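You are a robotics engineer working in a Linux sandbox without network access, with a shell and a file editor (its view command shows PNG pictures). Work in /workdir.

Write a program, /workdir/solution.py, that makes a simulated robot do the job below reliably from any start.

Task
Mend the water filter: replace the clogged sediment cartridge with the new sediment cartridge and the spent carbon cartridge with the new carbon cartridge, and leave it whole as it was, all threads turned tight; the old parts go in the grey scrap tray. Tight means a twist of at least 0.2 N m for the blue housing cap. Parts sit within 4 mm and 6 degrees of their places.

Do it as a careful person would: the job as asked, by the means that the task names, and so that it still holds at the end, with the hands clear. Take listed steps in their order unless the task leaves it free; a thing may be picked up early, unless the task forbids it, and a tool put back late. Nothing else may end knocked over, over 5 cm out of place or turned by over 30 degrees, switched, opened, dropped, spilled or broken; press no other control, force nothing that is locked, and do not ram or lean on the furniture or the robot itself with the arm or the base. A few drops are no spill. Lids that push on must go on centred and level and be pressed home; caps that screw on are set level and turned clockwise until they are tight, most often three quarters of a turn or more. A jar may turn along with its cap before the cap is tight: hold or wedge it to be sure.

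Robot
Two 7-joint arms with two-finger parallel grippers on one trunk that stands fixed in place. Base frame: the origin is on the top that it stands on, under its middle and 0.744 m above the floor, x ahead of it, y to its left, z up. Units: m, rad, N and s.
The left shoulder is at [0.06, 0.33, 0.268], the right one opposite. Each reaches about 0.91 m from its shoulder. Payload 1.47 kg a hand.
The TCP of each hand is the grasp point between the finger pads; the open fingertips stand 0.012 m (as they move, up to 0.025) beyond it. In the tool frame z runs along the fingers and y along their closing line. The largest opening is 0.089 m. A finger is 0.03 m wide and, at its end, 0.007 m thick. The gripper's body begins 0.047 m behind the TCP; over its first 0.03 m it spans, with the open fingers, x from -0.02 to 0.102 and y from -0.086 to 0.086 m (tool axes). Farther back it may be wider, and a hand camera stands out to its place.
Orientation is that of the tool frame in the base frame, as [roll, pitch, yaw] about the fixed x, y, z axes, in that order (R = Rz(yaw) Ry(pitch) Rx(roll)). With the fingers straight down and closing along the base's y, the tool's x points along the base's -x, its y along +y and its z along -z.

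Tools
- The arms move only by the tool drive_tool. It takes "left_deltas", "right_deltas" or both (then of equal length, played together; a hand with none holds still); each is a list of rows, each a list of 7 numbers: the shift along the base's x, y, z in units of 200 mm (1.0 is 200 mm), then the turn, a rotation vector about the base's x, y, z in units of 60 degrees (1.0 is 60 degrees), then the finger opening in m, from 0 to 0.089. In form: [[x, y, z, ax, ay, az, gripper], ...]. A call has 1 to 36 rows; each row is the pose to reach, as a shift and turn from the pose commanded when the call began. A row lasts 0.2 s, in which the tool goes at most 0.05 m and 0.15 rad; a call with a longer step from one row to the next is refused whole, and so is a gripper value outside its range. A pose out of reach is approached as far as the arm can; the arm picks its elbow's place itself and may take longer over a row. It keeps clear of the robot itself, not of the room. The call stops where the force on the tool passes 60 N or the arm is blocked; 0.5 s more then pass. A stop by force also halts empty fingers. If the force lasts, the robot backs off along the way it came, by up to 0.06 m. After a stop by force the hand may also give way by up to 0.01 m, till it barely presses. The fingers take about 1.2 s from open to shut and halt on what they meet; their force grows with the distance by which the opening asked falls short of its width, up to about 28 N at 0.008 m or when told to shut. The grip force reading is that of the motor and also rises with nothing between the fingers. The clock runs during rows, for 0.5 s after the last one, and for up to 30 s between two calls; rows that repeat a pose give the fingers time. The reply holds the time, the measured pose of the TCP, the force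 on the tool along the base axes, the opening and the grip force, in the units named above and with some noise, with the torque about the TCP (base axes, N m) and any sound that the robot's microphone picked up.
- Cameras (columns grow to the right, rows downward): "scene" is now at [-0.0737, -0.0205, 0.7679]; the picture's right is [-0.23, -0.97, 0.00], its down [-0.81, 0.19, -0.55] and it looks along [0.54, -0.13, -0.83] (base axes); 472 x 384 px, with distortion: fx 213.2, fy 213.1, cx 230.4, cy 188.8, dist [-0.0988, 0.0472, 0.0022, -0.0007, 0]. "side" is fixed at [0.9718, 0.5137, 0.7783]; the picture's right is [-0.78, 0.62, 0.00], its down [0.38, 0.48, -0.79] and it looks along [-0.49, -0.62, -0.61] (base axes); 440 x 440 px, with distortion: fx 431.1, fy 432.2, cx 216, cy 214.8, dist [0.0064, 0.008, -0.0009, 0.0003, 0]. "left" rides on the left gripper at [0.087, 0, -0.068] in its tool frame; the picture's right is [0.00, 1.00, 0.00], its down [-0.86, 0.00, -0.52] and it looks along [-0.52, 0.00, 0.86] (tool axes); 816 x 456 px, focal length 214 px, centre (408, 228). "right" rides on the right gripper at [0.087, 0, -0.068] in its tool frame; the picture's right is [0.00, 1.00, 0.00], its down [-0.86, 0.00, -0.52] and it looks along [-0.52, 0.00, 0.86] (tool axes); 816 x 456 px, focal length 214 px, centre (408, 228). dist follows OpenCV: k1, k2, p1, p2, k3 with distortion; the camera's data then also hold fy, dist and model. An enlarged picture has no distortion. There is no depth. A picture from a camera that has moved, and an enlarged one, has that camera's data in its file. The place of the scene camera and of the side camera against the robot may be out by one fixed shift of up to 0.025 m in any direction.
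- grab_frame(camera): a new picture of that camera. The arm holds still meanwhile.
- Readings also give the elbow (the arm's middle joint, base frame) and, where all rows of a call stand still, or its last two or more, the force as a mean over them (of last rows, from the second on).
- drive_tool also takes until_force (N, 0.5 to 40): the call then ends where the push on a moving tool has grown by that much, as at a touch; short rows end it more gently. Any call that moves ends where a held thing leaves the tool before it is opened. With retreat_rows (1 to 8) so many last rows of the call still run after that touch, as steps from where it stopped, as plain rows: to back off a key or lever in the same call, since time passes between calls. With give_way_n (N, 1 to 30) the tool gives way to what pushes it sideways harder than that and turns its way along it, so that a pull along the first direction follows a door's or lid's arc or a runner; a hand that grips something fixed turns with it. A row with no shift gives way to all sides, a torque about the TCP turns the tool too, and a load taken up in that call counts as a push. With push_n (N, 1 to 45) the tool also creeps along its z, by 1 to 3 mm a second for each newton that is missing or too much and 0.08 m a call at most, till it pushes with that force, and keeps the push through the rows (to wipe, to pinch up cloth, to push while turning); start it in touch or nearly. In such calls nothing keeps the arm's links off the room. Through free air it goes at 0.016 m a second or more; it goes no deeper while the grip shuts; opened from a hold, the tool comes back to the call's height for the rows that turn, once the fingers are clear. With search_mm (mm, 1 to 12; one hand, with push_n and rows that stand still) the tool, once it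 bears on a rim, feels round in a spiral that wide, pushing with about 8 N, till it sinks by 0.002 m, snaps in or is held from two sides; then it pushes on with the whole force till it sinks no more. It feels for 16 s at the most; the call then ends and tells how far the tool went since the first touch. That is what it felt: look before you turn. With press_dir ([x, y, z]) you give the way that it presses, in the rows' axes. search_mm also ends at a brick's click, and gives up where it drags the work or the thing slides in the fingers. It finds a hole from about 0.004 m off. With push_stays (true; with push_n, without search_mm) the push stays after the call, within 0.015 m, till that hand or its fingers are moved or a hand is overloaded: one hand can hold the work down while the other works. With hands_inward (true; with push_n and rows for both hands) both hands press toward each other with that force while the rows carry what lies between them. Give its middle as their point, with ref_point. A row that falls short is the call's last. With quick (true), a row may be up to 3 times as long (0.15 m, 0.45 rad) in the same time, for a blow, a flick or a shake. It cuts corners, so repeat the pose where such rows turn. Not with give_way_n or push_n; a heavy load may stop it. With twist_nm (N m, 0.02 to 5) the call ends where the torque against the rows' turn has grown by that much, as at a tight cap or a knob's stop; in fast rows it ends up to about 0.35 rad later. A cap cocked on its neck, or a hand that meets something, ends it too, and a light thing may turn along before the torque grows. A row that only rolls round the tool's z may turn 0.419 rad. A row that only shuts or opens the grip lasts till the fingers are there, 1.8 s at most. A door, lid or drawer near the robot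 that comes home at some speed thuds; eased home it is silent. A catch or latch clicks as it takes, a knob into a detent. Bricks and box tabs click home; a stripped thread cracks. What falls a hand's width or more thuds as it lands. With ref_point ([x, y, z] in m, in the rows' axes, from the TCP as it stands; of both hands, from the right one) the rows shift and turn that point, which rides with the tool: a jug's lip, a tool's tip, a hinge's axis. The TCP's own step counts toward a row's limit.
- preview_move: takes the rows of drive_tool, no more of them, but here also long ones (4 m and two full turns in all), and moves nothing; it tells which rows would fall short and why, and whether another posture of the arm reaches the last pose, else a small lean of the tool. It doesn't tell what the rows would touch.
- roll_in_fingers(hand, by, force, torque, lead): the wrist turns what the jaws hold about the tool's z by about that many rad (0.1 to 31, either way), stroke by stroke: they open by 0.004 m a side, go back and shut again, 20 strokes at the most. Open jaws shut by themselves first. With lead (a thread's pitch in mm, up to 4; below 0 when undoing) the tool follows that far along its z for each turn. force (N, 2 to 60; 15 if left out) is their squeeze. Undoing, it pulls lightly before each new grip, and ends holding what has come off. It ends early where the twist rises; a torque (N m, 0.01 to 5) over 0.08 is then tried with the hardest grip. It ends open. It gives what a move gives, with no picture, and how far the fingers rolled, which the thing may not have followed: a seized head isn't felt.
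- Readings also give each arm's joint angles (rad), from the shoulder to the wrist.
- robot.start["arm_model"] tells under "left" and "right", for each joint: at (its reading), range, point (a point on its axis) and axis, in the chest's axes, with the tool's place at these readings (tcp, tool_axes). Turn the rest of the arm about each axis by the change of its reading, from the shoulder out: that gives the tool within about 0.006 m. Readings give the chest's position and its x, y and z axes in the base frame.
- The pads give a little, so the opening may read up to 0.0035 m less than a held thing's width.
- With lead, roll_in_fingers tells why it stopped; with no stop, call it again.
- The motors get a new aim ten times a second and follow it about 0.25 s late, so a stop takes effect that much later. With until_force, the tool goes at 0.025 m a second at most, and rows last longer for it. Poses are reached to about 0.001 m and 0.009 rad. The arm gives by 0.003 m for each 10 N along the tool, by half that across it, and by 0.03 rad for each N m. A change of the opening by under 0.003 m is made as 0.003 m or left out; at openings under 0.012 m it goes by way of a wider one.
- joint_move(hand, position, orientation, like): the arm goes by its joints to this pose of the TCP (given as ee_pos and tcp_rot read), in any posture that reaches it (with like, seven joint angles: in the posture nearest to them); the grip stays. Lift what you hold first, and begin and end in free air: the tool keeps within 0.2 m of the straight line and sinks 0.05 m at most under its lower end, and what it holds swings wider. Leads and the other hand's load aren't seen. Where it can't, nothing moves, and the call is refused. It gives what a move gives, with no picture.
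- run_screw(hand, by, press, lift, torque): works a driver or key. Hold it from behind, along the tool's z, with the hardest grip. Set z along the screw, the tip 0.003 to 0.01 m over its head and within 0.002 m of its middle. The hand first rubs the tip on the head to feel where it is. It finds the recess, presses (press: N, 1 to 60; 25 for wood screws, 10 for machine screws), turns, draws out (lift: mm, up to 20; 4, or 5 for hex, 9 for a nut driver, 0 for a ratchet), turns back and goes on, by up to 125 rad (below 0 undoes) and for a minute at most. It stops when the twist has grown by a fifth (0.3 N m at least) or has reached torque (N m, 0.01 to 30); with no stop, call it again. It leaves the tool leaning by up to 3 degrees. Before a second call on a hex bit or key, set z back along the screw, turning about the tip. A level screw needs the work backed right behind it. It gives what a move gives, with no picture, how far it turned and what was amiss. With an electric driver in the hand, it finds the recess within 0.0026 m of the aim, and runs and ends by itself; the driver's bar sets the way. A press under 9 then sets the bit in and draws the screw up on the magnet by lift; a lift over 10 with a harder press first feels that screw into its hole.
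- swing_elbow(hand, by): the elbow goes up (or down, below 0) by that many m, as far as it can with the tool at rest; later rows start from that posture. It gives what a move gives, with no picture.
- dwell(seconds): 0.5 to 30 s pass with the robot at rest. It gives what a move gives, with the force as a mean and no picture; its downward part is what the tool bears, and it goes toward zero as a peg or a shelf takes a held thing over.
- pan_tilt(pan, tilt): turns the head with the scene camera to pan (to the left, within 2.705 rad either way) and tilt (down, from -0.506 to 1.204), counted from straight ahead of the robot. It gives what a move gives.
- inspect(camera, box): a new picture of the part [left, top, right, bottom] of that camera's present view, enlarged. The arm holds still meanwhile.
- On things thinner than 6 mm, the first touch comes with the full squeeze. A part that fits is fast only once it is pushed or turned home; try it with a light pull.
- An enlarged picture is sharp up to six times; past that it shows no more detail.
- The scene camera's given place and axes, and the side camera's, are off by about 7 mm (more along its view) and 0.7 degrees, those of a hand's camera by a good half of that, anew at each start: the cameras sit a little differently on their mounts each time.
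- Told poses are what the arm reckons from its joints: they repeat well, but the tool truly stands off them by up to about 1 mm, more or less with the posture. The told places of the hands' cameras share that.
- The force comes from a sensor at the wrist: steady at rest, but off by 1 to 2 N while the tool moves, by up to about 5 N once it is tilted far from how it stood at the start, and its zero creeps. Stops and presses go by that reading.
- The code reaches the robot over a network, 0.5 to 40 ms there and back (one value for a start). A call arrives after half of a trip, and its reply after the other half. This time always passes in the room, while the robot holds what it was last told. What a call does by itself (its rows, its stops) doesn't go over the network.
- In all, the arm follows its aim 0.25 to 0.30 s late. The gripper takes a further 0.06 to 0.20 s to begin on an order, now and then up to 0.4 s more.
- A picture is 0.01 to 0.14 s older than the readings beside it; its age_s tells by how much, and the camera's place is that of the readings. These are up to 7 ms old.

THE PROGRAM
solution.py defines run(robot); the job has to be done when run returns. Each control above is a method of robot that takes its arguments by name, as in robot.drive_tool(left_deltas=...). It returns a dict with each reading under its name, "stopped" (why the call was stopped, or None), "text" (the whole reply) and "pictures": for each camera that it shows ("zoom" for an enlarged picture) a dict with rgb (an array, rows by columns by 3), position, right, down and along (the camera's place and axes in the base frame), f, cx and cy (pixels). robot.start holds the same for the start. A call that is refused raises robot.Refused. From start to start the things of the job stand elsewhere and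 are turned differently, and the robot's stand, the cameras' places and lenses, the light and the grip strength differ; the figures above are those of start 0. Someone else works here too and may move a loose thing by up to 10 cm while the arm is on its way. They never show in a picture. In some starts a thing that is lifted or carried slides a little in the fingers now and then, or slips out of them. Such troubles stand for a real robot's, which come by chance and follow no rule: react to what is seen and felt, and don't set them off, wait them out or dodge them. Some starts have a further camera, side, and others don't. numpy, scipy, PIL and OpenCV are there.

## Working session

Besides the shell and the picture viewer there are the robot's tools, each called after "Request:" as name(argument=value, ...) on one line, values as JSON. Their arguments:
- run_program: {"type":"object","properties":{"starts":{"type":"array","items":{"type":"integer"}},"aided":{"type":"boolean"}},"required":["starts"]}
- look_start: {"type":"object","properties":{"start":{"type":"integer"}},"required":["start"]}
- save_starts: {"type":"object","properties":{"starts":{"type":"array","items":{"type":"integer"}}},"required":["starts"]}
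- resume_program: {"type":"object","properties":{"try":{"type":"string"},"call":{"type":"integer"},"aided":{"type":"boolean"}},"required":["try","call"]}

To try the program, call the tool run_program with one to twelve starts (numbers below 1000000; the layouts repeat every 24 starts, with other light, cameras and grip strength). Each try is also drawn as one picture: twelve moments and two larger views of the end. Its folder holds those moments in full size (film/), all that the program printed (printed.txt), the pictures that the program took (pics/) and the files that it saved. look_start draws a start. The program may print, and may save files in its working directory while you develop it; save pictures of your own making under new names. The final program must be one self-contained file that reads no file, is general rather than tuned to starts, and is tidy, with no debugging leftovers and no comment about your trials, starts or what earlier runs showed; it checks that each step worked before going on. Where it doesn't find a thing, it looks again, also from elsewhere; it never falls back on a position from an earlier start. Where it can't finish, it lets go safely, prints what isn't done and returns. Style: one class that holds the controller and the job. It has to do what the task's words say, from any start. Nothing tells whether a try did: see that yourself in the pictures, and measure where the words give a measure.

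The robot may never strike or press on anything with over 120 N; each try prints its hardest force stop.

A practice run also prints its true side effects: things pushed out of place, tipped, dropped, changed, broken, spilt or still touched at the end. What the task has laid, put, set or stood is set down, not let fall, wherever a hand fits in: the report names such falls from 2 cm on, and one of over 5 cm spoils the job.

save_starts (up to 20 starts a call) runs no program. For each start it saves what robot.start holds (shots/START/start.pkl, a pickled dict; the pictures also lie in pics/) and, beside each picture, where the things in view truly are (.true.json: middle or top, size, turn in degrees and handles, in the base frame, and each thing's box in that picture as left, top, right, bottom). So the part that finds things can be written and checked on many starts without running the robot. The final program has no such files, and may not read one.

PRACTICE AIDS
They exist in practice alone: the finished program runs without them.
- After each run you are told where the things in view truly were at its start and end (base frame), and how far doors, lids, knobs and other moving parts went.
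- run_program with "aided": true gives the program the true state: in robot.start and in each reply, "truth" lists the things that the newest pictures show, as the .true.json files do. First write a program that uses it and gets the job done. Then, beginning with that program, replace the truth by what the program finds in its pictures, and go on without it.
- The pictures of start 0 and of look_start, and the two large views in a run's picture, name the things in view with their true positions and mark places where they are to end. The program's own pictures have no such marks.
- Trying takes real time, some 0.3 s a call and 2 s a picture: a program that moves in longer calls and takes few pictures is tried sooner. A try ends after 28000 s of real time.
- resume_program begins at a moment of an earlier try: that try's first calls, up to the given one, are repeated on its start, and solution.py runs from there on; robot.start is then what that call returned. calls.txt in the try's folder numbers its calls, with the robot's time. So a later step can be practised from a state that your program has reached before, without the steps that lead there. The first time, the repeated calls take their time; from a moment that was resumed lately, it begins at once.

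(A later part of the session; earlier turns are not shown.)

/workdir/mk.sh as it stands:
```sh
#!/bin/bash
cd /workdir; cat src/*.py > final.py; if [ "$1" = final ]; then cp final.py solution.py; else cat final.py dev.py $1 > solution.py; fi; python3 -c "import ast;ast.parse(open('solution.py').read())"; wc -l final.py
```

```bash
cd /workdir && cat src/30_vision.py src/40_find.py
```

```text
    # ------------------------------------------------------------------ pictures

    def snapshot(self):
        return self.view_of(self.hand, self.robot.grab_frame(camera=self.hand)["pictures"][self.hand])

    def view_of(self, hand, picture):
        """A hand camera's picture with its geometry and the maps that shapes are matched on."""
        tcp, tool = self.measured(hand)
        view = SimpleNamespace(
            hand=hand, tool=tool, eye=np.array(picture["position"], float), f=float(picture["f"]),
            axes=np.column_stack([picture[k] for k in ("right", "down", "along")]),
            middle=np.array([picture["cx"], picture["cy"]], np.float32),
            rgb=cv2.GaussianBlur(np.asarray(picture["rgb"], np.float32), (0, 0), 0.7))
        view.free = np.ones(view.rgb.shape[:2], np.uint8)
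        for box in hand_boxes(self.reading[hand + "_width"])[:9]:
            grown = [(low - 0.004, high + 0.004) for low, high in box]
            view = self.hiding(view, tcp + np.array(list(itertools.product(*grown))) @ tool.T)
        view.colours = self.colour_maps(view)
        view.grain = {}
        return view

    def hiding(self, view, points):
        """The same view without the pixels that the points enclose."""
        hull = cv2.convexHull(np.clip(self.project(view, points)[0], -9999, 9999).astype(np.int32))
        return SimpleNamespace(**{**vars(view), "free": cv2.fillConvexPoly(view.free.copy(), hull, 0)})

    def colour_maps(self, view):
        """For each colour cue, how well each pixel fits it, from 0 to 1."""
        red, green, blue = cv2.split(view.rgb)
        light = (red + green + blue) / 3
        bright = np.percentile(light[::4, ::4], 85)
        level = light / bright
        spread = (view.rgb.max(axis=2) - view.rgb.min(axis=2)) / (light + 20)
        size = int(view.f / 10) | 1
        around = cv2.dilate(cv2.blur(light, (3, 3)), np.ones((size, size), np.uint8))

        def ramp(value, zero, one):
            return np.clip((value - zero) / (one - zero), 0, 1)

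        bluish = ramp((blue - np.maximum(red, green)) / (blue + 15), 0.15, 0.4)
        shaded = ramp(blue / (cv2.dilate(blue * bluish, np.ones((4 * size, 4 * size), np.uint8)) + 5), 0.6, 0.4)
        yellowish = ramp(np.abs(green - 1.1 * red) / (green + 15), 0.3, 0.18)
        maps = {"blue": bluish, "inside": shaded, "outside": 1 - shaded,
                "olive": ramp((green - blue) / (green + 15), 0.12, 0.27) * yellowish,
                "green": ramp((green - np.maximum(red, blue)) / (green + 15), 0.08, 0.22),
                "black": ramp(level, 0.45, 0.25),
                "white": ramp(level, 0.25, 0.5) * ramp(spread, 0.6, 0.35),
                "brown": ramp((red - green) / (red + 15), 0.15, 0.3) * ramp(level, 0.9, 0.65),
                "grey": ramp(level, 0.85, 0.6) * ramp(spread, 0.5, 0.25),
                "hollow": ramp(light / (around + 5), 0.8, 0.5)}
        return np.array([maps[cue] for cue in CUES[2:]], np.float16)

    def grain_map(self, view, blur):
        """The direction of the edges near each pixel, as a doubled angle scaled by their clarity."""
        if blur not in view.grain:
            image = np.log(cv2.GaussianBlur(view.rgb, (0, 0), 0.5 * blur) + 20)
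            image += 1.5 * (image - image.mean(axis=2, keepdims=True))
            gx, gy = (cv2.Sobel(image, cv2.CV_32F, *order) * (1 + 0.5 * blur) / 8 for order in ((1, 0), (0, 1)))
            xx, yy, xy = (cv2.GaussianBlur(a.sum(axis=2), (0, 0), blur) for a in (gx * gx, gy * gy, gx * gy))
            view.grain[blur] = np.float16(np.stack([yy - xx, -2 * xy]) / (xx + yy + 0.003))
        return view.grain[blur]

    def camera(self, view):
        """A view's eye point and axes, corrected for how its camera sits on the hand."""
        mount = self.mount[view.hand]
        return view.eye + view.tool @ mount[:3], turn(view.tool @ mount[3:]) @ view.axes

    def project(self, view, points):
        """The points' pixels, and which of them lie in the picture and clear of the hand."""
        eye, axes = (a.astype(points.dtype) for a in self.camera(view))
        local = ((points - eye).reshape(-1, 3) @ axes).reshape(points.shape)
        pixels = local[..., :2] * (view.f / np.maximum(local[..., 2:], 0.003)) + view.middle
        rows, columns = self.cells(view, pixels)
        inside = (np.abs(pixels[..., 0] - columns) < 1) & (np.abs(pixels[..., 1] - rows) < 1)
        return pixels, inside & (local[..., 2] > 0.02) & (view.free[rows, columns] > 0)

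    @staticmethod
    def cells(view, pixels):
        height, width = view.free.shape
        return (np.clip(pixels[..., 1] + 0.5, 0, height - 1).astype(np.int32),
                np.clip(pixels[..., 0] + 0.5, 0, width - 1).astype(np.int32))

    # ------------------------------------------------------------------ matching shapes

    def outline(self, view, kind, centres, axes):
        """A shape's sample points at many poses: their pixels, outward normals and visibility."""
        height, radius, place, far, cue, face, slope = self.shapes[kind]
        height, radius = height * self.scale, radius * self.scale
        to_eye = self.camera(view)[0].astype(centres.dtype) - centres
        above = np.sum(to_eye * axes, axis=1, keepdims=True)
        aside = to_eye - above * axes
        away = np.linalg.norm(aside, axis=1, keepdims=True) + 1e-6
        front = aside / away
        limb = np.arccos(np.minimum(radius / away, 1))
        angle = far * np.pi + place * (limb + far * (np.pi - 2 * limb))
        cos, sin = np.cos(angle)[..., None], np.sin(angle)[..., None]
        front, across, axes = front[:, None], np.cross(axes, front)[:, None], axes[:, None]
        outward = cos * front + sin * across
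        tangent = np.where((cue == 1)[:, None], axes, cos * across - sin * front)
        points = centres[:, None] + height[:, None] * axes + radius[:, None] * outward
        pixels, seen = self.project(view, points)
        seen &= ((far > 0) | (away > radius)) & (face * (above - height) >= slope * away)
        for slot in self.open_slots() if kind != "cap" else []:
            x, y, z = np.moveaxis(points - self.on_filter(slot, RIM_HEIGHT).astype(points.dtype), -1, 0)
            seen &= (z > 0) | (np.hypot(x, y) > HOUSING_RADIUS * self.scale)
        eye, frame = (a.astype(centres.dtype) for a in self.camera(view))
        normal = np.cross(points - eye, tangent)
        normal *= np.sign(np.sum(normal * outward, axis=2, keepdims=True))
        return pixels, unit((normal.reshape(-1, 3) @ frame[:, :2]).reshape(pixels.shape)), seen

    def match(self, views, kind, centres, axes, slack):
        """How well a shape fits the views at each pose (about 0 to 1), to within slack metres."""
        cue = self.shapes[kind][4].astype(int)
        edge, cues = cue < 2, np.unique(cue)
        member = (cue[:, None] == cues).astype(np.float32)
        weights = np.full((len(centres), len(cues)), 4.0)
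        totals = np.where(cues >= CUES.index("inside"), 1.0, 0.2) * weights
        centres, axes = centres.astype(np.float32), np.broadcast_to(axes, centres.shape).astype(np.float32)
        in_view = np.zeros(len(centres))
        for view in views:
            shown = np.flatnonzero(self.project(view, centres)[1] | (len(centres) < 3000))
            if not len(shown):
                continue
            distance = np.maximum(np.linalg.norm(centres - view.eye, axis=1), 0.15)
            blur = 0.5 * slack * view.f / np.percentile(distance[shown], 25)
            grain = self.grain_map(view, float(1.5 ** max(0, round(np.log(blur) / np.log(1.5)))))
            for some in np.array_split(shown, 1 + len(shown) // 2000):
                pixels, normals, seen = self.outline(view, kind, centres[some], axes[some])
                rows, columns = self.cells(view, pixels)
                if kind != "cap":
                    seen &= view.colours[0, rows, columns] < 0.9
                nx, ny = normals[:, edge, 0], normals[:, edge, 1]
                cos, sin = grain[:, rows[:, edge], columns[:, edge]]
                fits = np.empty(seen.shape, np.float32)
                fits[:, edge] = cos * (ny * ny - nx * nx) - sin * 2 * nx * ny
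                fits[:, ~edge] = view.colours[cue[~edge] - 2, rows[:, ~edge], columns[:, ~edge]]
                totals[some] += (fits * seen) @ member / distance[some, None] ** 2
                weights[some] += seen @ member / distance[some, None] ** 2
                in_view[some] += seen[:, edge].mean(axis=1)
        floor, power = np.array([CUE_WEIGHTS.get(CUES[i], (0.0, 1.0)) for i in cues]).T
        score = np.prod((floor + (1 - floor) * np.maximum(totals / weights, 0)) ** power, axis=1)
        return score * np.minimum(in_view / (0.6 if len(views) > 1 else 0.2), 1)

    def blue_area(self, view, parts):
        """The pixels that the caps among the parts cover; no edge shows within them."""
        area = np.zeros(view.free.shape, np.uint8)
        radius = self.shapes["cap"][1]
        for kind, centre, axis in parts:
            if kind == "cap":
                sunk = centre - axis * KNOB_HEIGHT * self.scale
                pixels = self.outline(view, kind, np.array([centre, sunk]), np.array([axis, axis]))[0]
                for corners in (pixels[0, radius > 0.03], pixels[:, radius < 0.03].reshape(-1, 2)):
                    cv2.fillConvexPoly(area, cv2.convexHull(np.clip(corners + 0.5, -9999, 9999).astype(np.int32)), 1)
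        return area

    def edges(self, view, part, span, covered):
        """The strongest edge within span metres of each outline point: pixels, normals, weights."""
        kind, centre, axis = part
        pixels, normals, seen = (a[0] for a in self.outline(view, kind, centre[None], axis[None]))
        seen &= (self.shapes[kind][4] < 2) & (covered[self.cells(view, pixels + 2 * normals)] == 0)
        reach = max(2.0, span * view.f / np.linalg.norm(centre - view.eye))
        steps = np.arange(-np.ceil(reach) - 1, np.ceil(reach) + 1.1, 0.5)
        lines = pixels[:, None] + steps[:, None] * normals[:, None]
        sideways = (normals[:, ::-1] * [1, -1])[:, None]
        profile = np.mean([cv2.remap(view.rgb, (lines + k * sideways).astype(np.float32), None, cv2.INTER_LINEAR,
                                     borderMode=cv2.BORDER_REPLICATE) for k in (-1, 0, 1)], axis=0)
        slope = profile[:, 2:] - profile[:, :-2]
        strength = np.linalg.norm(slope, axis=2)
        if kind == "cap":
            blue = (profile[..., 2] - profile[..., :2].max(axis=2)) / (profile[..., 2] + 15)
            strength *= blue[:, :-2] - blue[:, 2:] > 0.025
        steps = steps[1:-1]
        best = np.argmax((strength * np.exp(-(steps / reach) ** 2))[:, 1:-1], axis=1) + 1
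        before, peak, after = (strength[np.arange(len(best)), best + k] for k in (-1, 0, 1))
        offset = steps[best] + np.clip(0.25 * (after - before) / np.maximum(2 * peak - before - after, 0.01), -1, 1)
        return pixels + offset[:, None] * normals, normals, seen * (peak + 0.01) / (peak + 8)

    def fit(self, views, model, guess, sigma, spans):
        """Least squares fit of outlines to edges. model(values) lists (kind, centre, axis).

        Returns the values and the mean weight of the outline points that lie on an edge.
        """
        def misses(offsets):
            parts = model(guess + offsets * sigma)
            return np.concatenate([
                np.sum((self.outline(view, kind, centre[None], axis[None])[0][0] - pixels) * normals, axis=1)
                for (view, (kind, centre, axis)), (pixels, normals, _) in zip(itertools.product(views, parts), found)])

        offsets = np.zeros(len(guess))
        for span in spans:
            parts, found = model(guess + offsets * sigma), []
            for view in views:
                covered = self.blue_area(view, parts)
                found += [self.edges(view, part, span, covered) for part in parts]
            weights = np.concatenate([f[2] for f in found])
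            soft = max(0.7, 300 * span)

            def residuals(offsets):
                miss = misses(offsets)
                return np.concatenate([weights * miss / (1 + (miss / soft) ** 2) ** 0.4, 0.5 * offsets])

            offsets = least_squares(residuals, offsets, method="lm", max_nfev=5 * (len(guess) + 1)).x
        return guess + offsets * sigma, weights @ (np.abs(misses(offsets)) < 1.0) / (np.count_nonzero(weights) + 5)

    # ------------------------------------------------------------------ finding things in pictures

    def map_points(self, height):
        cells = lattice(*map(np.arange, MAP_SHAPE))
        return np.dstack([MAP_CORNER + cells * MAP_CELL, np.full(MAP_SHAPE, self.table + height)])

    def from_above(self, views, feature, height):
        """A map of a feature of the pictures at a height over the table: the views' median, or NaN."""
        points, layers = self.map_points(height).astype(np.float32), []
        for view in views:
            pixels, seen = self.project(view, points)
            seen &= np.linalg.norm((points - view.eye)[..., :2], axis=2) < 0.65
            layers.append(np.where(seen, cv2.remap(feature(view.rgb), pixels, None, cv2.INTER_LINEAR), np.nan))
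        with warnings.catch_warnings():
            warnings.simplefilter("ignore", RuntimeWarning)
            return np.nanmedian(layers, axis=0).astype(np.float32)

    def find_row(self, views, caps, xs, ys, yaws):
        """The filter's pose, out of those given, at which these caps fit best; and their score."""
        step = xs[1] - xs[0]
        centres = lattice(xs, ys, [self.table + CAP_MIDDLE * self.scale]).reshape(-1, 3)
        score = self.match(views, "cap", centres, UP, 0.012).reshape(len(xs), len(ys)).astype(np.float32)
        best = (None, -1.0)
        for yaw in yaws:
            shifts = [(1 - cap.slot) * heading(yaw) * SPACING * self.scale / step for cap in caps]
            each = [cv2.warpAffine(score, np.float32([[1, 0, y], [0, 1, x]]), score.shape[::-1]) for x, y, _ in shifts]
            joint = (np.mean(each, axis=0) + np.min(each, axis=0)) / 2
            if joint.max() > best[1]:
                best = np.append(centres[np.argmax(joint), :2], yaw), joint.max()
        return best

    def calibrate(self, views):
        """Finds the filter, and from its caps the scale, the table's height and the cameras' mounts."""
        pose, score = self.find_row(views, self.caps, np.arange(0.1, 0.95, 0.008), np.arange(-0.6, 0.6, 0.008),
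                                    np.arange(0, np.pi, 0.05))

        def model(values):
            self.filter, self.table, self.scale = values[:3], values[3], float(values[4])
            self.mount = {"left": values[7:13], "right": values[13:]}
            return [("cap", self.on_filter(slot, CAP_MIDDLE + rise), UP) for slot, rise in enumerate([*values[5:7], 0])]

        sigma = np.array([0.02, 0.02, 0.1, 0.01, 0.05, 0.003, 0.003] + ([0.004] * 3 + [0.008] * 3) * 2)
        guess = np.concatenate([pose, [self.table, self.scale], np.zeros(14)])
        values, quality = self.fit(views, model, guess, sigma, (0.016, 0.012, 0.008, 0.004, 0.003))
        model(values if quality > 0.45 else guess)
        return score > 0.05 and quality > 0.45

    def orient_filter(self, views):
        """Tells the sediment end, with its blue inlet and brown cartridge, from the yellow resin end."""
        evidence = []
        for _ in range(2):
            self.set_filter(self.filter + [0, 0, np.pi])
            inlet, yellow = [0.0], [0.0]
            for view in views:
                wall = self.on_filter(0, 0.055)
                wall += RADIUS * unit((view.eye - wall) * [1, 1, 0])
                pixels, seen = self.project(view, np.array([self.on_filter(*INLET), wall]))
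                rows, columns = self.cells(view, pixels)
                seen &= self.blue_area(view, [("cap", cap.centre, UP) for cap in self.caps])[rows, columns] == 0
                _, green, blue = view.rgb[rows[1], columns[1]]
                inlet += [view.colours[0, rows[0], columns[0]]] * int(seen[0])
                yellow += [(2 * green - blue) / 100] * int(seen[1])
            evidence.append(np.mean(inlet) - np.median(yellow))
        if evidence[0] > evidence[1]:
            self.set_filter(self.filter + [0, 0, np.pi])

    def find_tray(self, views, near=None):
        """The tray is a dark rectangle with the bright table all around it."""
        light = self.from_above(views, lambda rgb: rgb.max(axis=2) / np.float32(np.percentile(rgb, 90)), 0.03)
        bright = np.nan_to_num(np.clip(light, 0.3, 0.75), nan=0.5)
        offsets = lattice(*[np.arange(-48, 49) * MAP_CELL] * 2)
        best, points = (0.15, None, None), self.map_points(TRAY_HALF_SIZES[2])
        for yaw in np.arange(0, np.pi, 0.08):
            beyond = np.max(np.abs(offsets @ turn(yaw * UP)[:2, :2]) - TRAY_HALF_SIZES[:2], axis=2)
            ring, rim = (beyond > 0.008) & (beyond < 0.03), (beyond < -0.008) & (beyond > -0.06)
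            contrast = cv2.filter2D(bright, -1, ring / ring.sum() - rim / rim.sum())
            if near is not None:
                contrast *= np.linalg.norm(points - near, axis=2) < 0.15
            if contrast.max() > best[0]:
                best = contrast.max(), points.reshape(-1, 3)[np.argmax(contrast)], yaw
        return None if best[1] is None else solid(best[1], turn(best[2] * UP), TRAY_HALF_SIZES, wall=0.012)

    def find_leaflet(self, views):
        """The leaflet is a sloping sheet of fine print on pale ground. Returns it and its prop, as solids."""
        def print_share(rgb):
            paper = cv2.morphologyEx(rgb, cv2.MORPH_CLOSE, np.ones((7, 7), np.uint8))
            light, ground = rgb.mean(axis=2), paper.mean(axis=2)
            pale = (np.ptp(paper, axis=2) < 0.45 * ground) & (ground > 0.35 * np.percentile(light, 85))
            return np.minimum(cv2.GaussianBlur((pale & (light < 0.85 * ground)).astype(np.float32), (0, 0), 5) / 0.1, 1)

        def sheets(poses):
            frames = turn(poses[:, 2:3] * UP) @ turn(poses[:, 3:] * [1, 0, 0])
            return np.column_stack([poses[:, :2], self.table + LEAFLET_HALF_SIZES[1] * frames[:, 2, 1]]), frames

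        def score_at(poses, blur):
            centres, frames = sheets(poses)
            points = (centres[:, None] + samples.reshape(-1, 3) @ frames.transpose(0, 2, 1)).astype(np.float32)
            totals, counts = 0.0, 30.0
            for view, printed in zip(views, prints):
                pixels, seen = self.project(view, points.reshape(-1, *samples.shape))
                rows, columns = self.cells(view, pixels)
                fits, (dx, dy) = printed[rows, columns], np.moveaxis(unit(np.gradient(pixels[:, 0], axis=2)), -1, 0)
                cos, sin = self.grain_map(view, blur)[:, rows[:, 0], columns[:, 0]]
                fits[:, 0] = cos * (dx * dx - dy * dy) + sin * 2 * dx * dy
                totals, counts = totals + np.sum(fits * seen, axis=(2, 3)), counts + np.sum(seen, axis=(2, 3))
            return totals / counts @ weights

        corners = np.array([[1, 1, 0], [-1, 1, 0], [-1, -1, 0], [1, -1, 0]]) * LEAFLET_HALF_SIZES
        border = np.linspace(corners, np.roll(corners, 1, axis=0), 8, axis=1)[:, 1:-1]
        sizes, weights = np.array([(1.0, 1.5), (0.4, 0.4), (0.8, 0.6), (1.3, -0.7)]).T
        samples, prints = sizes[:, None, None, None] * border, [print_share(view.rgb) for view in views]
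        poses = lattice(np.arange(0.1, 0.8, 0.05), np.arange(-0.4, 0.41, 0.05), np.arange(20) * np.pi / 10, [0.4, 1.1])
        poses = poses.reshape(-1, 4)
        for spread, blur in ((0.02, 7.6), (0.012, 7.6), (0.008, 7.6), (0.005, 3.375), (0.003, 3.375), (0.002, 1.5)):
            best = poses[np.argsort(-score_at(poses, blur))[:12]]
            steps = self.random.normal(0, spread, (720, 4)) * [1, 1, 5, 7]
            poses = np.vstack([best, np.repeat(best, 60, axis=0) + steps])
        score = score_at(poses, 1.5)
        if score.max() < 0.6:
            return []
        centre, frame = (a[np.argmax(score)] for a in sheets(poses))
        back = unit(frame[:, 1] * [1, 1, 0])
        prop = centre * [1, 1, 0] + 0.065 * back + self.table * UP
        return [solid(centre, frame, LEAFLET_HALF_SIZES, 0.01),
                solid(prop, np.column_stack([frame[:, 0], back, UP]), (0.13, 0.06, centre[2] - self.table))]

    def find_plain(self, views):
        """Each map cell's distance from the nearest edge on the table, such as that of the board."""
        def contrast(rgb):
            return cv2.morphologyEx(np.log(cv2.blur(rgb, (3, 3)) + 20), cv2.MORPH_GRADIENT, np.ones((5, 5))).max(axis=2)

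        edges = np.nan_to_num(self.from_above(views, contrast, 0.005), nan=1.0)
        return cell_distances(cv2.blur(edges, (3, 3)) < 0.25)

    def plausibility(self, part, centres, axes, slack):
        """From 0 to 1: lower where the part would reach into something, or hover with nothing to rest on."""
        radius = RADIUS * self.scale
        cores = centres + np.array([-1, 0, 1])[:, None, None] * (self.size(part)[0] - radius) * axes
        gap = self.clearance(cores, part).min(axis=0) - radius
        for slot in self.vacant_slots(part):
            gap[np.linalg.norm(centres - self.seat(part, slot), axis=1) < (0.04 if part.kind == "cap" else 0.008)] = 0
        hover = np.minimum(centres[:, 2] - self.underside(part, axes) - self.table, gap) - 0.015
        return np.clip(1 - np.maximum(-gap - 0.004 - slack, hover) / 0.015, 0.3, 1)

    def rate(self, views, part, centres, axes, slack):
        return self.plausibility(part, centres, axes, slack) * self.match(views, part.kind, centres, axes, slack)

    def search(self, views, part, near=None, radius=0.15):
        """Likely poses of a loose part, near a point or anywhere: (score, centre, axis), best first."""
        if near is None:
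            places = lattice(np.arange(-0.02, 0.95, 0.012), np.arange(-0.62, 0.62, 0.012), [0.0])
        else:
            places = near * [1, 1, 0] + lattice(*[np.arange(-radius, radius + 0.001, 0.01)] * 2, [0.0])
        places = places.reshape(-1, 3)
        ways = np.vstack([UP, heading(np.arange(10) * np.pi / 10)])
        ways = np.vstack([ways, -ways]) if part.kind == "cap" else ways
        leaning = [unit(UP + slope * heading(np.arange(16) * np.pi / 8)) for slope in (0.35, 0.9, 2.2)]
        ways = np.vstack([ways, *leaning])
        axes = np.repeat(ways, len(places), axis=0)
        centres = np.tile(places, (len(ways), 1))
        centres[:, 2] = self.table + 0.005 + self.underside(part, axes)
        rests = (axes[:, 2] % 1 == 0) | (np.abs(self.clearance(centres + 0.04 * axes, part) - 0.02) < 0.025)
        centres, axes = centres[rests], axes[rests]
        score, seeds = self.rate(views, part, centres, axes, 0.014), []
        for _ in range(16 if near is None else 8):
            best = np.argmax(score)
            seeds.append((centres[best], axes[best], self.table))
            alike = np.linalg.norm(centres - centres[best], axis=1) < (0.04 if near is None else 0.02)
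            score[alike & (np.abs(axes[:, 2] - axes[best, 2]) < 0.3)] = -1
        for seat in (self.seat(part, slot) for slot in self.vacant_slots(part)):
            seeds.append((seat, UP, seat[2] - self.size(part)[0]))
        return self.climb(views, part, seeds)

    def climb(self, views, part, seeds, brood=100):
        """Improves (centre, axis, floor) guesses by ever finer random steps: each as it rests, and free to tilt."""
        centres, axes, floors = (np.repeat(column, 2 * brood, axis=0) for column in zip(*seeds))
        free = np.tile(np.repeat([0, 1], brood), len(seeds))
        for spread in (0.015, 0.012, 0.009, 0.006, 0.004, 0.003, 0.002, 0.0015, 0.001):
            shifts, swings = self.random.normal(0, spread, (2, len(centres), 3))
            shifts[::brood] = swings[::brood] = swings[free == 0, :2] = 0
            centres, axes = centres + shifts, Rotation.from_rotvec(17 * swings).apply(axes)
            lowest = floors + self.underside(part, axes)
            centres[:, 2] = np.clip(centres[:, 2], lowest - 0.002, lowest + 0.008 + 0.028 * free)
            score = self.rate(views, part, centres, axes, min(0.003 + spread, 0.014)) * (1 - 0.05 * free)
            best = np.repeat(score.reshape(-1, brood).argmax(axis=1) + np.arange(0, len(score), brood), brood)
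            score, centres, axes = score[best], centres[best], axes[best]
        return sorted(zip(score[::brood], centres[::brood], axes[::brood]), key=lambda found: -found[0])

    def polish(self, views, part):
        """Fits a loose part's pose to close views, and returns how well it then matches the last one."""
        frame = frame_about(part.axis)

        def model(values):
            return [(part.kind, values[:3], unit(frame @ np.append(values[3:], 1)))]

        sigma = np.array([0.004, 0.004, 0.004, 0.06, 0.06])
        values, _ = self.fit(views, model, np.append(part.centre, [0, 0]), sigma, (0.005, 0.003, 0.002))
        if model(values)[0][2][2] ** 2 > np.cos(0.16 if part.kind == "cap" else 0.1) ** 2:
            frame, sigma[3:] = frame_about(UP * np.sign(part.axis[2])), 1e-5
            values, _ = self.fit(views, model, np.append(values[:3], [0, 0]), sigma, (0.003, 0.002))
        _, part.centre, part.axis = model(values)[0]
        if part.kind != "cap" and part.axis[2] < 0:
            part.axis = -part.axis
        return self.match(views[-1:], part.kind, part.centre[None], part.axis, 0.004)[0]

    def refit_filter(self, views):
        """Updates the filter's pose from the caps that are on it. Tells whether they were seen.

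        An open housing's place is better known from its own cap, unless the filter has moved since.
        """
        caps = [cap for cap in self.caps if cap.slot is not None]
        known = [(slot, self.on_filter(slot, 0)) for slot in self.open_slots()]
        near = np.arange(-0.24, 0.24, 0.008)
        x, y, yaw = before = self.filter
        found, _ = self.find_row(views, caps, x + near, y + near, yaw + np.arange(-0.7, 0.71, 0.05))

        def model(values):
            self.filter = values[:3]
            return [("cap", self.on_filter(cap.slot, CAP_MIDDLE + values[3 + cap.slot]), UP) for cap in caps]

        sigma, fits = np.array([0.01, 0.01, 0.1, 0.002, 0.002, 0.001]), []
        for guess, spans in ((before, (0.006, 0.003, 0.002)), (found, (0.012, 0.006, 0.003, 0.002))):
            fits.append(self.fit(views, model, np.append(guess, np.zeros(3)), sigma, spans))
        values, quality = max(fits, key=lambda result: result[1])
        self.filter = before
        if quality > 0.4:
            self.set_filter(values[:3], values[3:])
        for slot, point in known:
            if np.linalg.norm(self.on_filter(slot, 0) - point) < 0.005:
                self.pin_filter(slot, point)
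        return quality > 0.4
```

```bash
cd /workdir && ./mk.sh && cat dev.py && cat tq.py && awk 'length>120' src/*.py
```

```text
1729 final.py


# ---- dev hooks
import time as _time, pickle as _pickle, traceback as _tb
np.set_printoptions(linewidth=200, suppress=True, precision=4)
def _fmt(x):
    if isinstance(x, SimpleNamespace):
        d = vars(x)
        if 'name' in d: return f"<{x.name} {None if x.centre is None else np.round(x.centre,4)} {np.round(x.axis,2)}>"
        if 'rgb' in d: return 'V'
        if 'width' in d: return f"hold({np.round(x.centre,4)},{np.round(x.axis,3)})"
        if 'pose' in d: return f"plan({x.hand} c{x.cost:.2f} {_fmt(x.hold)} open {x.opening:.3f} {_fmt(x.pose)})"
        if 'cost' in d: return f"goal{np.round(x.centre,3)}"
        if 'half' in d: return f"solid{np.round(x.centre,3)}"
        return 'NS'
    if isinstance(x, (list, tuple)):
        return '[' + ','.join(_fmt(y) for y in x[:3]) + (f'..{len(x)}' if len(x) > 3 else '') + ']'
    if isinstance(x, np.ndarray): return str(np.round(x, 4)) if x.size < 7 else ('z' + str(np.round(x[:, 2], 2)) if x.shape == (3, 3) else 'A')
    if isinstance(x, (float, np.floating)): return '%.4f' % x
    if callable(x): return getattr(x, '__name__', 'f')
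    return str(x)
class _Rob:
    def __init__(s, r): s.r = r; s.start = r.start; s.Refused = r.Refused; s.n = 0; s.V = []; s.job = None; s.T = {}
    def __getattr__(s, name):
        def f(**kw):
            assert s.n < 1300
            try: rep = getattr(s.r, name)(**kw)
            except s.Refused as e: print(' ' * s.job._d + 'REFUSED', name, str(e)[:200], {k: np.round(v, 2) for k, v in kw.items() if k in ('like', 'position')}); raise
            s.n += 1; h = s.job.hand; pad = ' ' * s.job._d
            if name == 'preview_move':
                if 'every row is in reach' not in rep: print(pad + f'#{s.n} preview', rep['text'][:260].replace('\n', ' '))
            elif 'time_s' in rep:
                o = {k: v for k, v in kw.items() if 'deltas' not in k and name != 'joint_move'}
                extra = [l for l in rep['text'].split('\n') if not l.startswith(('left', 'right', 'time_s', 'chest', 'head pan', 'stopped in'))]
                print(pad + f"#{s.n} . {h[0]}{'J' if name=='joint_move' else ''} t{rep['time_s']} p{rep[h+'_ee_pos']} q{np.round(rep[h+'_joint angles'],2).tolist()} F{rep[h+'_ft_force']} T{rep[h+'_wrist_torque']} w{rep[h+'_width']} g{rep[h+'_grasp_force']} ez{rep[h+'_elbow'][2]:.2f}", o or '', 'STOP ' + rep['stopped'][:110] if rep['stopped'] else '', extra[1:] or '')
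            elif name == 'grab_frame':
                p = rep['pictures'][h]; d = {k: v for k, v in p.items() if k != 'rgb'}; d['png'] = cv2.imencode('.jpg', p['rgb'], [1, 96])[1]
                j = s.job
                st = {k: getattr(j, k) for k in ('mount', 'scale', 'table', 'filter', 'tray', 'parts', 'held', 'hand')}
                s.V.append(dict(n=s.n, tag='x', hand=h, pic=d, state={k: v for k, v in j.reading.items() if k not in ('pictures', 'text', 'truth')}, truth=rep.get('truth'), job=_pickle.dumps(st)))
                o = []
                for t in rep.get('truth') or []:
                    if 'centre' in t:
                        key = (t['name'], tuple(t['centre']), t['tilt'])
                        if not any(k[0] == key[0] and np.abs(np.subtract(k[1], key[1])).max() < 0.0015 and abs(k[2] - key[2]) < 2 for k in s.T):
                            s.T[key] = 1; o.append(f"{t['name'][:12]}{t['centre']}y{t['yaw']:.0f}t{t['tilt']}")
                print(pad + f'#{s.n} pic', 'TRUE ' + ' '.join(o) if o else '')
            return rep
        return f
def _wrap(name):
    g = getattr(FilterRepair, name)
    def f(self, *a, **k):
        big = name in _BIG
        if big: print(' ' * self._d + f'> {name}', *map(_fmt, a))
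        self._d += 1; t = _time.process_time()
        try: r = g(self, *a, **k)
        except RuntimeError as e:
            if not hasattr(e, 'told'): print(' ' * self._d + f'!! {name}: {e}'); e.told = 1
            raise
        finally: self._d -= 1
        if not big: print(' ' * self._d + f'= {name}', *[_fmt(x) for x in a if not isinstance(x, list)], '->', _fmt(r), f'{self.filter}' if 'filter' in name else '', f's{self.scale:.3f} z{self.table:.4f}' if name == 'calibrate' else '', '(%.1fs)' % (_time.process_time() - t))
        return r
    f.__name__ = name
    setattr(FilterRepair, name, f)
_BIG = 'survey locate take restand unscrew screw open_housing scrap_old insert_new close_housing pick set_down recover push_clear stand_up tighten scan abandon'.split()
for _n in _BIG + 'calibrate orient_filter find_tray search polish refit_filter plan lower comes_away carry_to in_sight find_leaflet'.split():
    if hasattr(FilterRepair, _n): _wrap(_n)
def run(robot):
    import sys
    out = sys.stdout; sys.stdout = open('log.txt', 'w')
    r = _Rob(robot); j = r.job = FilterRepair(r); j._d = 0; t = _time.time()
    try: (_exp if '_exp' in globals() else FilterRepair.work)(j)
    except Exception: print('EXC', _tb.format_exc()[-900:])
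    _pickle.dump((r.V, dict(scenery=j.scenery, plain=j.plain)), open('data.pkl', 'wb'))
    sys.stdout.close(); sys.stdout = out
    print(''.join(l[:110].rstrip() + ' | ' for l in open('log.txt') if l.startswith(('Trouble', 'FAILED', 'DONE', 'EXC', 'Not ', 'The ')))[-700:], 'sim', j.reading['time_s'], 'wall %.0f' % (_time.time() - t))
import glob,re,sys
for d in sorted(glob.glob(f'runs/{sys.argv[1]}_start*')):
    try: L=open(d+'/log.txt').read().split('\n')
    except: continue
    o=[]
    for i,l in enumerate(L):
        if '> tighten' in l:
            ind=len(l)-len(l.lstrip()); j=i+1
            while len(L[j])-len(L[j].lstrip())>ind: j+=1
            T=lambda s:(re.search(r' T\[[^]]*, ([-.\d]+)\]',s) or [0,'?'])[1]
            o.append(f'{j-i-1}st {T(L[j-1])}/{T(L[j+1])}')
    txt='\n'.join(L)
    print(d[5:],o,'ref',txt.count('REFUSED'),(re.findall(r'[^\n\']*so far[^\n\']*',txt) or [''])[-1][-90:])
```

Request:
run_program(starts=[264,265,266,267,268,269,270,271], aided=true)

```text
start 264: the program ran to its end; ended at 716 s after 401 calls; force stops 0; side effects: none; picture: runs/031_start264/film.png
truly, at the start (base frame, m): three stage water filter middle [0.454, -0.224, 0.057], turned 2.0 degrees; new sediment cartridge middle [0.141, -0.199, 0.066], turned 45.0 degrees; new carbon cartridge middle [0.182, -0.122, 0.066], turned 56.0 degrees; resin cartridge middle [0.533, -0.233, 0.087], turned 2.0 degrees; blue housing cap middle [0.364, -0.238, 0.141], turned 2.0 degrees; blue housing cap middle [0.448, -0.236, 0.141], turned 2.0 degrees; blue housing cap middle [0.533, -0.233, 0.141], turned 2.0 degrees; clogged sediment cartridge middle [0.364, -0.238, 0.087], turned 2.0 degrees; spent carbon cartridge middle [0.448, -0.236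, 0.087], turned 2.0 degrees; filter scrap top [0.763, -0.177, 0.0], turned -9.0 degrees; water filter leaflet middle [0.596, 0.03, 0.129], turned 30.0 degrees
truly, at the end (base frame, m): three stage water filter middle [0.454, -0.224, 0.057], turned 2.0 degrees; new sediment cartridge middle [0.365, -0.237, 0.087], turned -166.0 degrees; new carbon cartridge middle [0.45, -0.236, 0.087], turned 116.0 degrees; resin cartridge middle [0.533, -0.233, 0.087], turned 2.0 degrees; blue housing cap middle [0.364, -0.238, 0.141], turned 57.0 degrees; blue housing cap middle [0.448, -0.236, 0.141], turned 121.0 degrees; blue housing cap middle [0.533, -0.233, 0.141], turned 2.0 degrees; clogged sediment cartridge middle [0.748, -0.219, 0.06], turned 77.0 degrees; spent carbon cartridge middle [0.764, -0.131, 0.06], turned 17.0 degrees; filter scrap top [0.763, -0.177, 0.0], turned -9.0 degrees
The filter is mended. |  sim 716.4 wall 908

start 265: the program ran to its end; ended at 643 s after 383 calls; force stops 0; side effects: none; picture: runs/031_start265/film.png
truly, at the start (base frame, m): three stage water filter middle [0.557, 0.001, 0.057], turned 104.0 degrees; new sediment cartridge middle [0.455, -0.444, 0.014], turned -8.0 degrees; new carbon cartridge middle [0.564, -0.341, 0.067], turned 157.0 degrees; resin cartridge middle [0.548, 0.088, 0.09], turned 104.0 degrees; blue housing cap middle [0.593, -0.092, 0.151], turned -123.0 degrees; blue housing cap middle [0.57, -0.002, 0.152], turned -19.0 degrees; blue housing cap middle [0.548, 0.088, 0.149], turned 104.0 degrees; clogged sediment cartridge middle [0.593, -0.092, 0.09], turned 104.0 degrees; spent carbon cartridge middle [0.57, -0.002, 0.09], turned 104.0 degrees; filter scrap top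 [0.535, 0.349, -0.006], turned 67.0 degrees; water filter leaflet middle [0.182, 0.001, 0.123], turned 90.0 degrees; cartridge board middle [0.506, -0.286, -0.004], turned 83.0 degrees; grey scrap tray middle [0.535, 0.349, 0.008], turned 67.0 degrees
truly, at the end (base frame, m): three stage water filter middle [0.556, 0.001, 0.057], turned 104.0 degrees; new sediment cartridge middle [0.593, -0.092, 0.09], turned -130.0 degrees; new carbon cartridge middle [0.57, -0.001, 0.09], turned -98.0 degrees; resin cartridge middle [0.548, 0.088, 0.09], turned 104.0 degrees; blue housing cap middle [0.592, -0.092, 0.149], turned 158.0 degrees; blue housing cap middle [0.57, -0.002, 0.149], turned -4.0 degrees; blue housing cap middle [0.548, 0.088, 0.149], turned 104.0 degrees; clogged sediment cartridge middle [0.478, 0.306, 0.06], turned 166.0 degrees; spent carbon cartridge middle [0.578, 0.328, 0.06], turned 164.0 degrees; filter scrap top [0.535, 0.349, -0.006], turned 67.0 degrees
The filter is mended. |  sim 643.3 wall 834

start 266: the program ran to its end; ended at 678 s after 394 calls; force stops 0; side effects: none; picture: runs/031_start266/film.png
truly, at the start (base frame, m): three stage water filter middle [0.616, 0.029, 0.057], turned 85.0 degrees; new sediment cartridge middle [0.592, -0.429, 0.017], turned 1.0 degrees; new carbon cartridge middle [0.595, -0.155, 0.035], turned 168.0 degrees; resin cartridge middle [0.634, 0.108, 0.088], turned 85.0 degrees; blue housing cap middle [0.62, -0.064, 0.143], turned 85.0 degrees; blue housing cap middle [0.627, 0.022, 0.144], turned 166.0 degrees; blue housing cap middle [0.634, 0.108, 0.143], turned 85.0 degrees; clogged sediment cartridge middle [0.62, -0.064, 0.088], turned 85.0 degrees; spent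 carbon cartridge middle [0.627, 0.022, 0.088], turned 85.0 degrees; filter scrap top [0.545, 0.332, -0.001], turned 104.0 degrees; water filter leaflet middle [0.181, 0.042, 0.128], turned 87.0 degrees; cartridge board middle [0.581, -0.277, 0.0], turned 93.0 degrees
truly, at the end (base frame, m): three stage water filter middle [0.615, 0.029, 0.057], turned 85.0 degrees; new sediment cartridge middle [0.62, -0.064, 0.088], turned -35.0 degrees; new carbon cartridge middle [0.627, 0.021, 0.088], turned -168.0 degrees; resin cartridge middle [0.634, 0.108, 0.088], turned 85.0 degrees; blue housing cap middle [0.619, -0.064, 0.143], turned 38.0 degrees; blue housing cap middle [0.626, 0.022, 0.143], turned 107.0 degrees; blue housing cap middle [0.634, 0.108, 0.143], turned 85.0 degrees; clogged sediment cartridge middle [0.588, 0.336, 0.061], turned 160.0 degrees; spent carbon cartridge middle [0.497, 0.319, 0.061], turned 172.0 degrees; filter scrap top [0.545, 0.332, -0.001], turned 104.0 degrees
The filter is mended. |  sim 678.3 wall 864

start 267: the program ran to its end; ended at 643 s after 373 calls; force stops 0; side effects: none; picture: runs/031_start267/film.png
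truly, at the start (base frame, m): three stage water filter middle [0.584, -0.052, 0.061], turned 80.0 degrees; new sediment cartridge middle [0.575, -0.229, 0.064], turned 87.0 degrees; new carbon cartridge middle [0.645, -0.399, 0.07], turned 145.0 degrees; resin cartridge middle [0.611, 0.03, 0.093], turned 80.0 degrees; blue housing cap middle [0.579, -0.15, 0.151], turned 80.0 degrees; blue housing cap middle [0.595, -0.06, 0.153], turned -85.0 degrees; blue housing cap middle [0.611, 0.03, 0.151], turned 80.0 degrees; clogged sediment cartridge middle [0.579, -0.15, 0.093], turned 80.0 degrees; spent carbon cartridge middle [0.595, -0.06, 0.093], turned 80.0 degrees; filter scrap top [0.508, 0.238, -0.001], turned 100.0 degrees; water filter leaflet middle [0.195, -0.023, 0.128], turned 88.0 degrees; cartridge board middle [0.564, -0.329, 0.0], turned 89.0 degrees; grey scrap tray middle [0.508, 0.238, 0.011], turned 100.0 degrees
truly, at the end (base frame, m): three stage water filter middle [0.584, -0.052, 0.061], turned 80.0 degrees; new sediment cartridge middle [0.579, -0.15, 0.093], turned 148.0 degrees; new carbon cartridge middle [0.596, -0.06, 0.093], turned -110.0 degrees; resin cartridge middle [0.611, 0.03, 0.093], turned 80.0 degrees; blue housing cap middle [0.579, -0.15, 0.151], turned -19.0 degrees; blue housing cap middle [0.595, -0.06, 0.151], turned 170.0 degrees; blue housing cap middle [0.611, 0.03, 0.151], turned 80.0 degrees; clogged sediment cartridge middle [0.46, 0.219, 0.064], turned 112.0 degrees; spent carbon cartridge middle [0.549, 0.244, 0.064], turned 155.0 degrees; filter scrap top [0.508, 0.238, -0.001], turned 100.0 degrees
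The filter is mended. |  sim 643.1 wall 810

start 268: the program ran to its end; ended at 584 s after 352 calls; force stops 0; side effects: none; picture: runs/031_start268/film.png
truly, at the start (base frame, m): three stage water filter middle [0.612, -0.023, 0.064], turned 86.0 degrees; new sediment cartridge middle [0.599, -0.385, 0.072], turned 118.0 degrees; new carbon cartridge middle [0.683, -0.351, 0.072], turned 171.0 degrees; resin cartridge middle [0.631, 0.062, 0.096], turned 86.0 degrees; blue housing cap middle [0.617, -0.122, 0.157], turned -118.0 degrees; blue housing cap middle [0.624, -0.03, 0.157], turned -113.0 degrees; blue housing cap middle [0.631, 0.062, 0.155], turned 86.0 degrees; clogged sediment cartridge middle [0.617, -0.122, 0.096], turned 86.0 degrees; spent carbon cartridge middle [0.624, -0.03, 0.096], turned 86.0 degrees; filter scrap top [0.527, 0.278, 0.001], turned 113.0 degrees; water filter leaflet middle [0.196, -0.08, 0.13], turned 95.0 degrees
truly, at the end (base frame, m): three stage water filter middle [0.612, -0.023, 0.064], turned 86.0 degrees; new sediment cartridge middle [0.618, -0.123, 0.096], turned 58.0 degrees; new carbon cartridge middle [0.625, -0.029, 0.096], turned -115.0 degrees; resin cartridge middle [0.631, 0.062, 0.096], turned 86.0 degrees; blue housing cap middle [0.618, -0.122, 0.155], turned 14.0 degrees; blue housing cap middle [0.624, -0.03, 0.155], turned 25.0 degrees; blue housing cap middle [0.631, 0.062, 0.155], turned 86.0 degrees; clogged sediment cartridge middle [0.48, 0.245, 0.067], turned 116.0 degrees; spent carbon cartridge middle [0.567, 0.287, 0.067], turned 161.0 degrees; filter scrap top [0.527, 0.278, 0.001], turned 113.0 degrees
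The filter is mended. |  sim 583.7 wall 762

start 269: the program ran to its end; ended at 596 s after 347 calls; force stops 0; side effects: none; picture: runs/031_start269/film.png
truly, at the start (base frame, m): three stage water filter middle [0.578, -0.077, 0.06], turned 70.0 degrees; new sediment cartridge middle [0.629, -0.561, 0.022], turned -4.0 degrees; new carbon cartridge middle [0.573, -0.271, 0.059], turned 108.0 degrees; resin cartridge middle [0.615, -0.007, 0.09], turned 70.0 degrees; blue housing cap middle [0.559, -0.165, 0.145], turned -160.0 degrees; blue housing cap middle [0.587, -0.086, 0.144], turned 167.0 degrees; blue housing cap middle [0.615, -0.007, 0.143], turned 70.0 degrees; clogged sediment cartridge middle [0.559, -0.165, 0.09], turned 70.0 degrees; spent carbon cartridge middle [0.587, -0.086, 0.09], turned 70.0 degrees; filter scrap top [0.593, 0.194, 0.004], turned 79.0 degrees; water filter leaflet middle [0.217, -0.052, 0.133], turned 82.0 degrees
truly, at the end (base frame, m): three stage water filter middle [0.578, -0.077, 0.06], turned 70.0 degrees; new sediment cartridge middle [0.559, -0.165, 0.09], turned -127.0 degrees; new carbon cartridge middle [0.587, -0.086, 0.09], turned 138.0 degrees; resin cartridge middle [0.615, -0.007, 0.09], turned 70.0 degrees; blue housing cap middle [0.558, -0.165, 0.143], turned -21.0 degrees; blue housing cap middle [0.587, -0.086, 0.143], turned -49.0 degrees; blue housing cap middle [0.615, -0.007, 0.143], turned 70.0 degrees; clogged sediment cartridge middle [0.544, 0.194, 0.063], turned 86.0 degrees; spent carbon cartridge middle [0.632, 0.19, 0.063], turned 150.0 degrees; filter scrap top [0.593, 0.194, 0.004], turned 79.0 degrees
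The filter is mended. |  sim 596.1 wall 763

start 270: the program ran to its end; ended at 643 s after 367 calls; force stops 0; side effects: none; picture: runs/031_start270/film.png
truly, at the start (base frame, m): three stage water filter middle [0.582, -0.011, 0.059], turned 55.0 degrees; new sediment cartridge middle [0.37, -0.47, 0.02], turned -13.0 degrees; new carbon cartridge middle [0.606, -0.257, 0.058], turned 115.0 degrees; resin cartridge middle [0.636, 0.045, 0.088], turned 55.0 degrees; blue housing cap middle [0.541, -0.09, 0.141], turned 161.0 degrees; blue housing cap middle [0.588, -0.022, 0.141], turned 84.0 degrees; blue housing cap middle [0.636, 0.045, 0.14], turned 55.0 degrees; clogged sediment cartridge middle [0.541, -0.09, 0.088], turned 55.0 degrees; spent carbon cartridge middle [0.588, -0.022, 0.088], turned 55.0 degrees; filter scrap top [0.522, 0.275, 0.003], turned 91.0 degrees; water filter leaflet middle [0.186, 0.006, 0.132], turned 85.0 degrees; cartridge board middle [0.5, -0.327, 0.004], turned 77.0 degrees; grey scrap tray middle [0.522, 0.275, 0.018], turned 91.0 degrees
truly, at the end (base frame, m): three stage water filter middle [0.582, -0.011, 0.059], turned 55.0 degrees; new sediment cartridge middle [0.541, -0.089, 0.088], turned 124.0 degrees; new carbon cartridge middle [0.588, -0.022, 0.088], turned 174.0 degrees; resin cartridge middle [0.636, 0.045, 0.088], turned 55.0 degrees; blue housing cap middle [0.541, -0.09, 0.14], turned 109.0 degrees; blue housing cap middle [0.588, -0.022, 0.14], turned 10.0 degrees; blue housing cap middle [0.636, 0.045, 0.14], turned 55.0 degrees; clogged sediment cartridge middle [0.561, 0.277, 0.062], turned 160.0 degrees; spent carbon cartridge middle [0.47, 0.271, 0.062],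 turned 55.0 degrees; filter scrap top [0.522, 0.275, 0.003], turned 91.0 degrees
The filter is mended. |  sim 643.0 wall 813

start 271: the program ran to its end; ended at 727 s after 448 calls; force stops 0; side effects: none; picture: runs/031_start271/film.png
truly, at the start (base frame, m): three stage water filter middle [0.598, 0.004, 0.058], turned 100.0 degrees; new sediment cartridge middle [0.378, -0.468, 0.018], turned -10.0 degrees; new carbon cartridge middle [0.509, -0.489, 0.018], turned 172.0 degrees; resin cartridge middle [0.595, 0.084, 0.088], turned 100.0 degrees; blue housing cap middle [0.624, -0.083, 0.142], turned 100.0 degrees; blue housing cap middle [0.61, 0.0, 0.143], turned -135.0 degrees; blue housing cap middle [0.595, 0.084, 0.142], turned 100.0 degrees; clogged sediment cartridge middle [0.624, -0.083, 0.088], turned 100.0 degrees; spent carbon cartridge middle [0.61, 0.0, 0.088], turned 100.0 degrees; filter scrap top [0.579, 0.29, 0.001], turned 91.0 degrees; water filter leaflet middle [0.175, 0.048, 0.129], turned 80.0 degrees; cartridge board middle [0.479, -0.32, 0.002], turned 85.0 degrees; grey scrap tray middle [0.579, 0.29, 0.015], turned 91.0 degrees
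truly, at the end (base frame, m): three stage water filter middle [0.589, -0.004, 0.058], turned 99.0 degrees; new sediment cartridge middle [0.615, -0.092, 0.088], turned -80.0 degrees; new carbon cartridge middle [0.6, -0.009, 0.088], turned -134.0 degrees; resin cartridge middle [0.588, 0.075, 0.088], turned 99.0 degrees; blue housing cap middle [0.614, -0.092, 0.142], turned -169.0 degrees; blue housing cap middle [0.601, -0.008, 0.142], turned -33.0 degrees; blue housing cap middle [0.588, 0.075, 0.142], turned 99.0 degrees; clogged sediment cartridge middle [0.53, 0.28, 0.061], turned 100.0 degrees; spent carbon cartridge middle [0.62, 0.286, 0.061], turned 177.0 degrees; filter scrap top [0.579, 0.29, 0.001], turned 91.0 degrees
Trouble: the filter is not where it was. | Trouble: the filter is not where it was. | Trouble: the filter is not where it was. | The filter is mended. |  sim 727.1 wall 945
```

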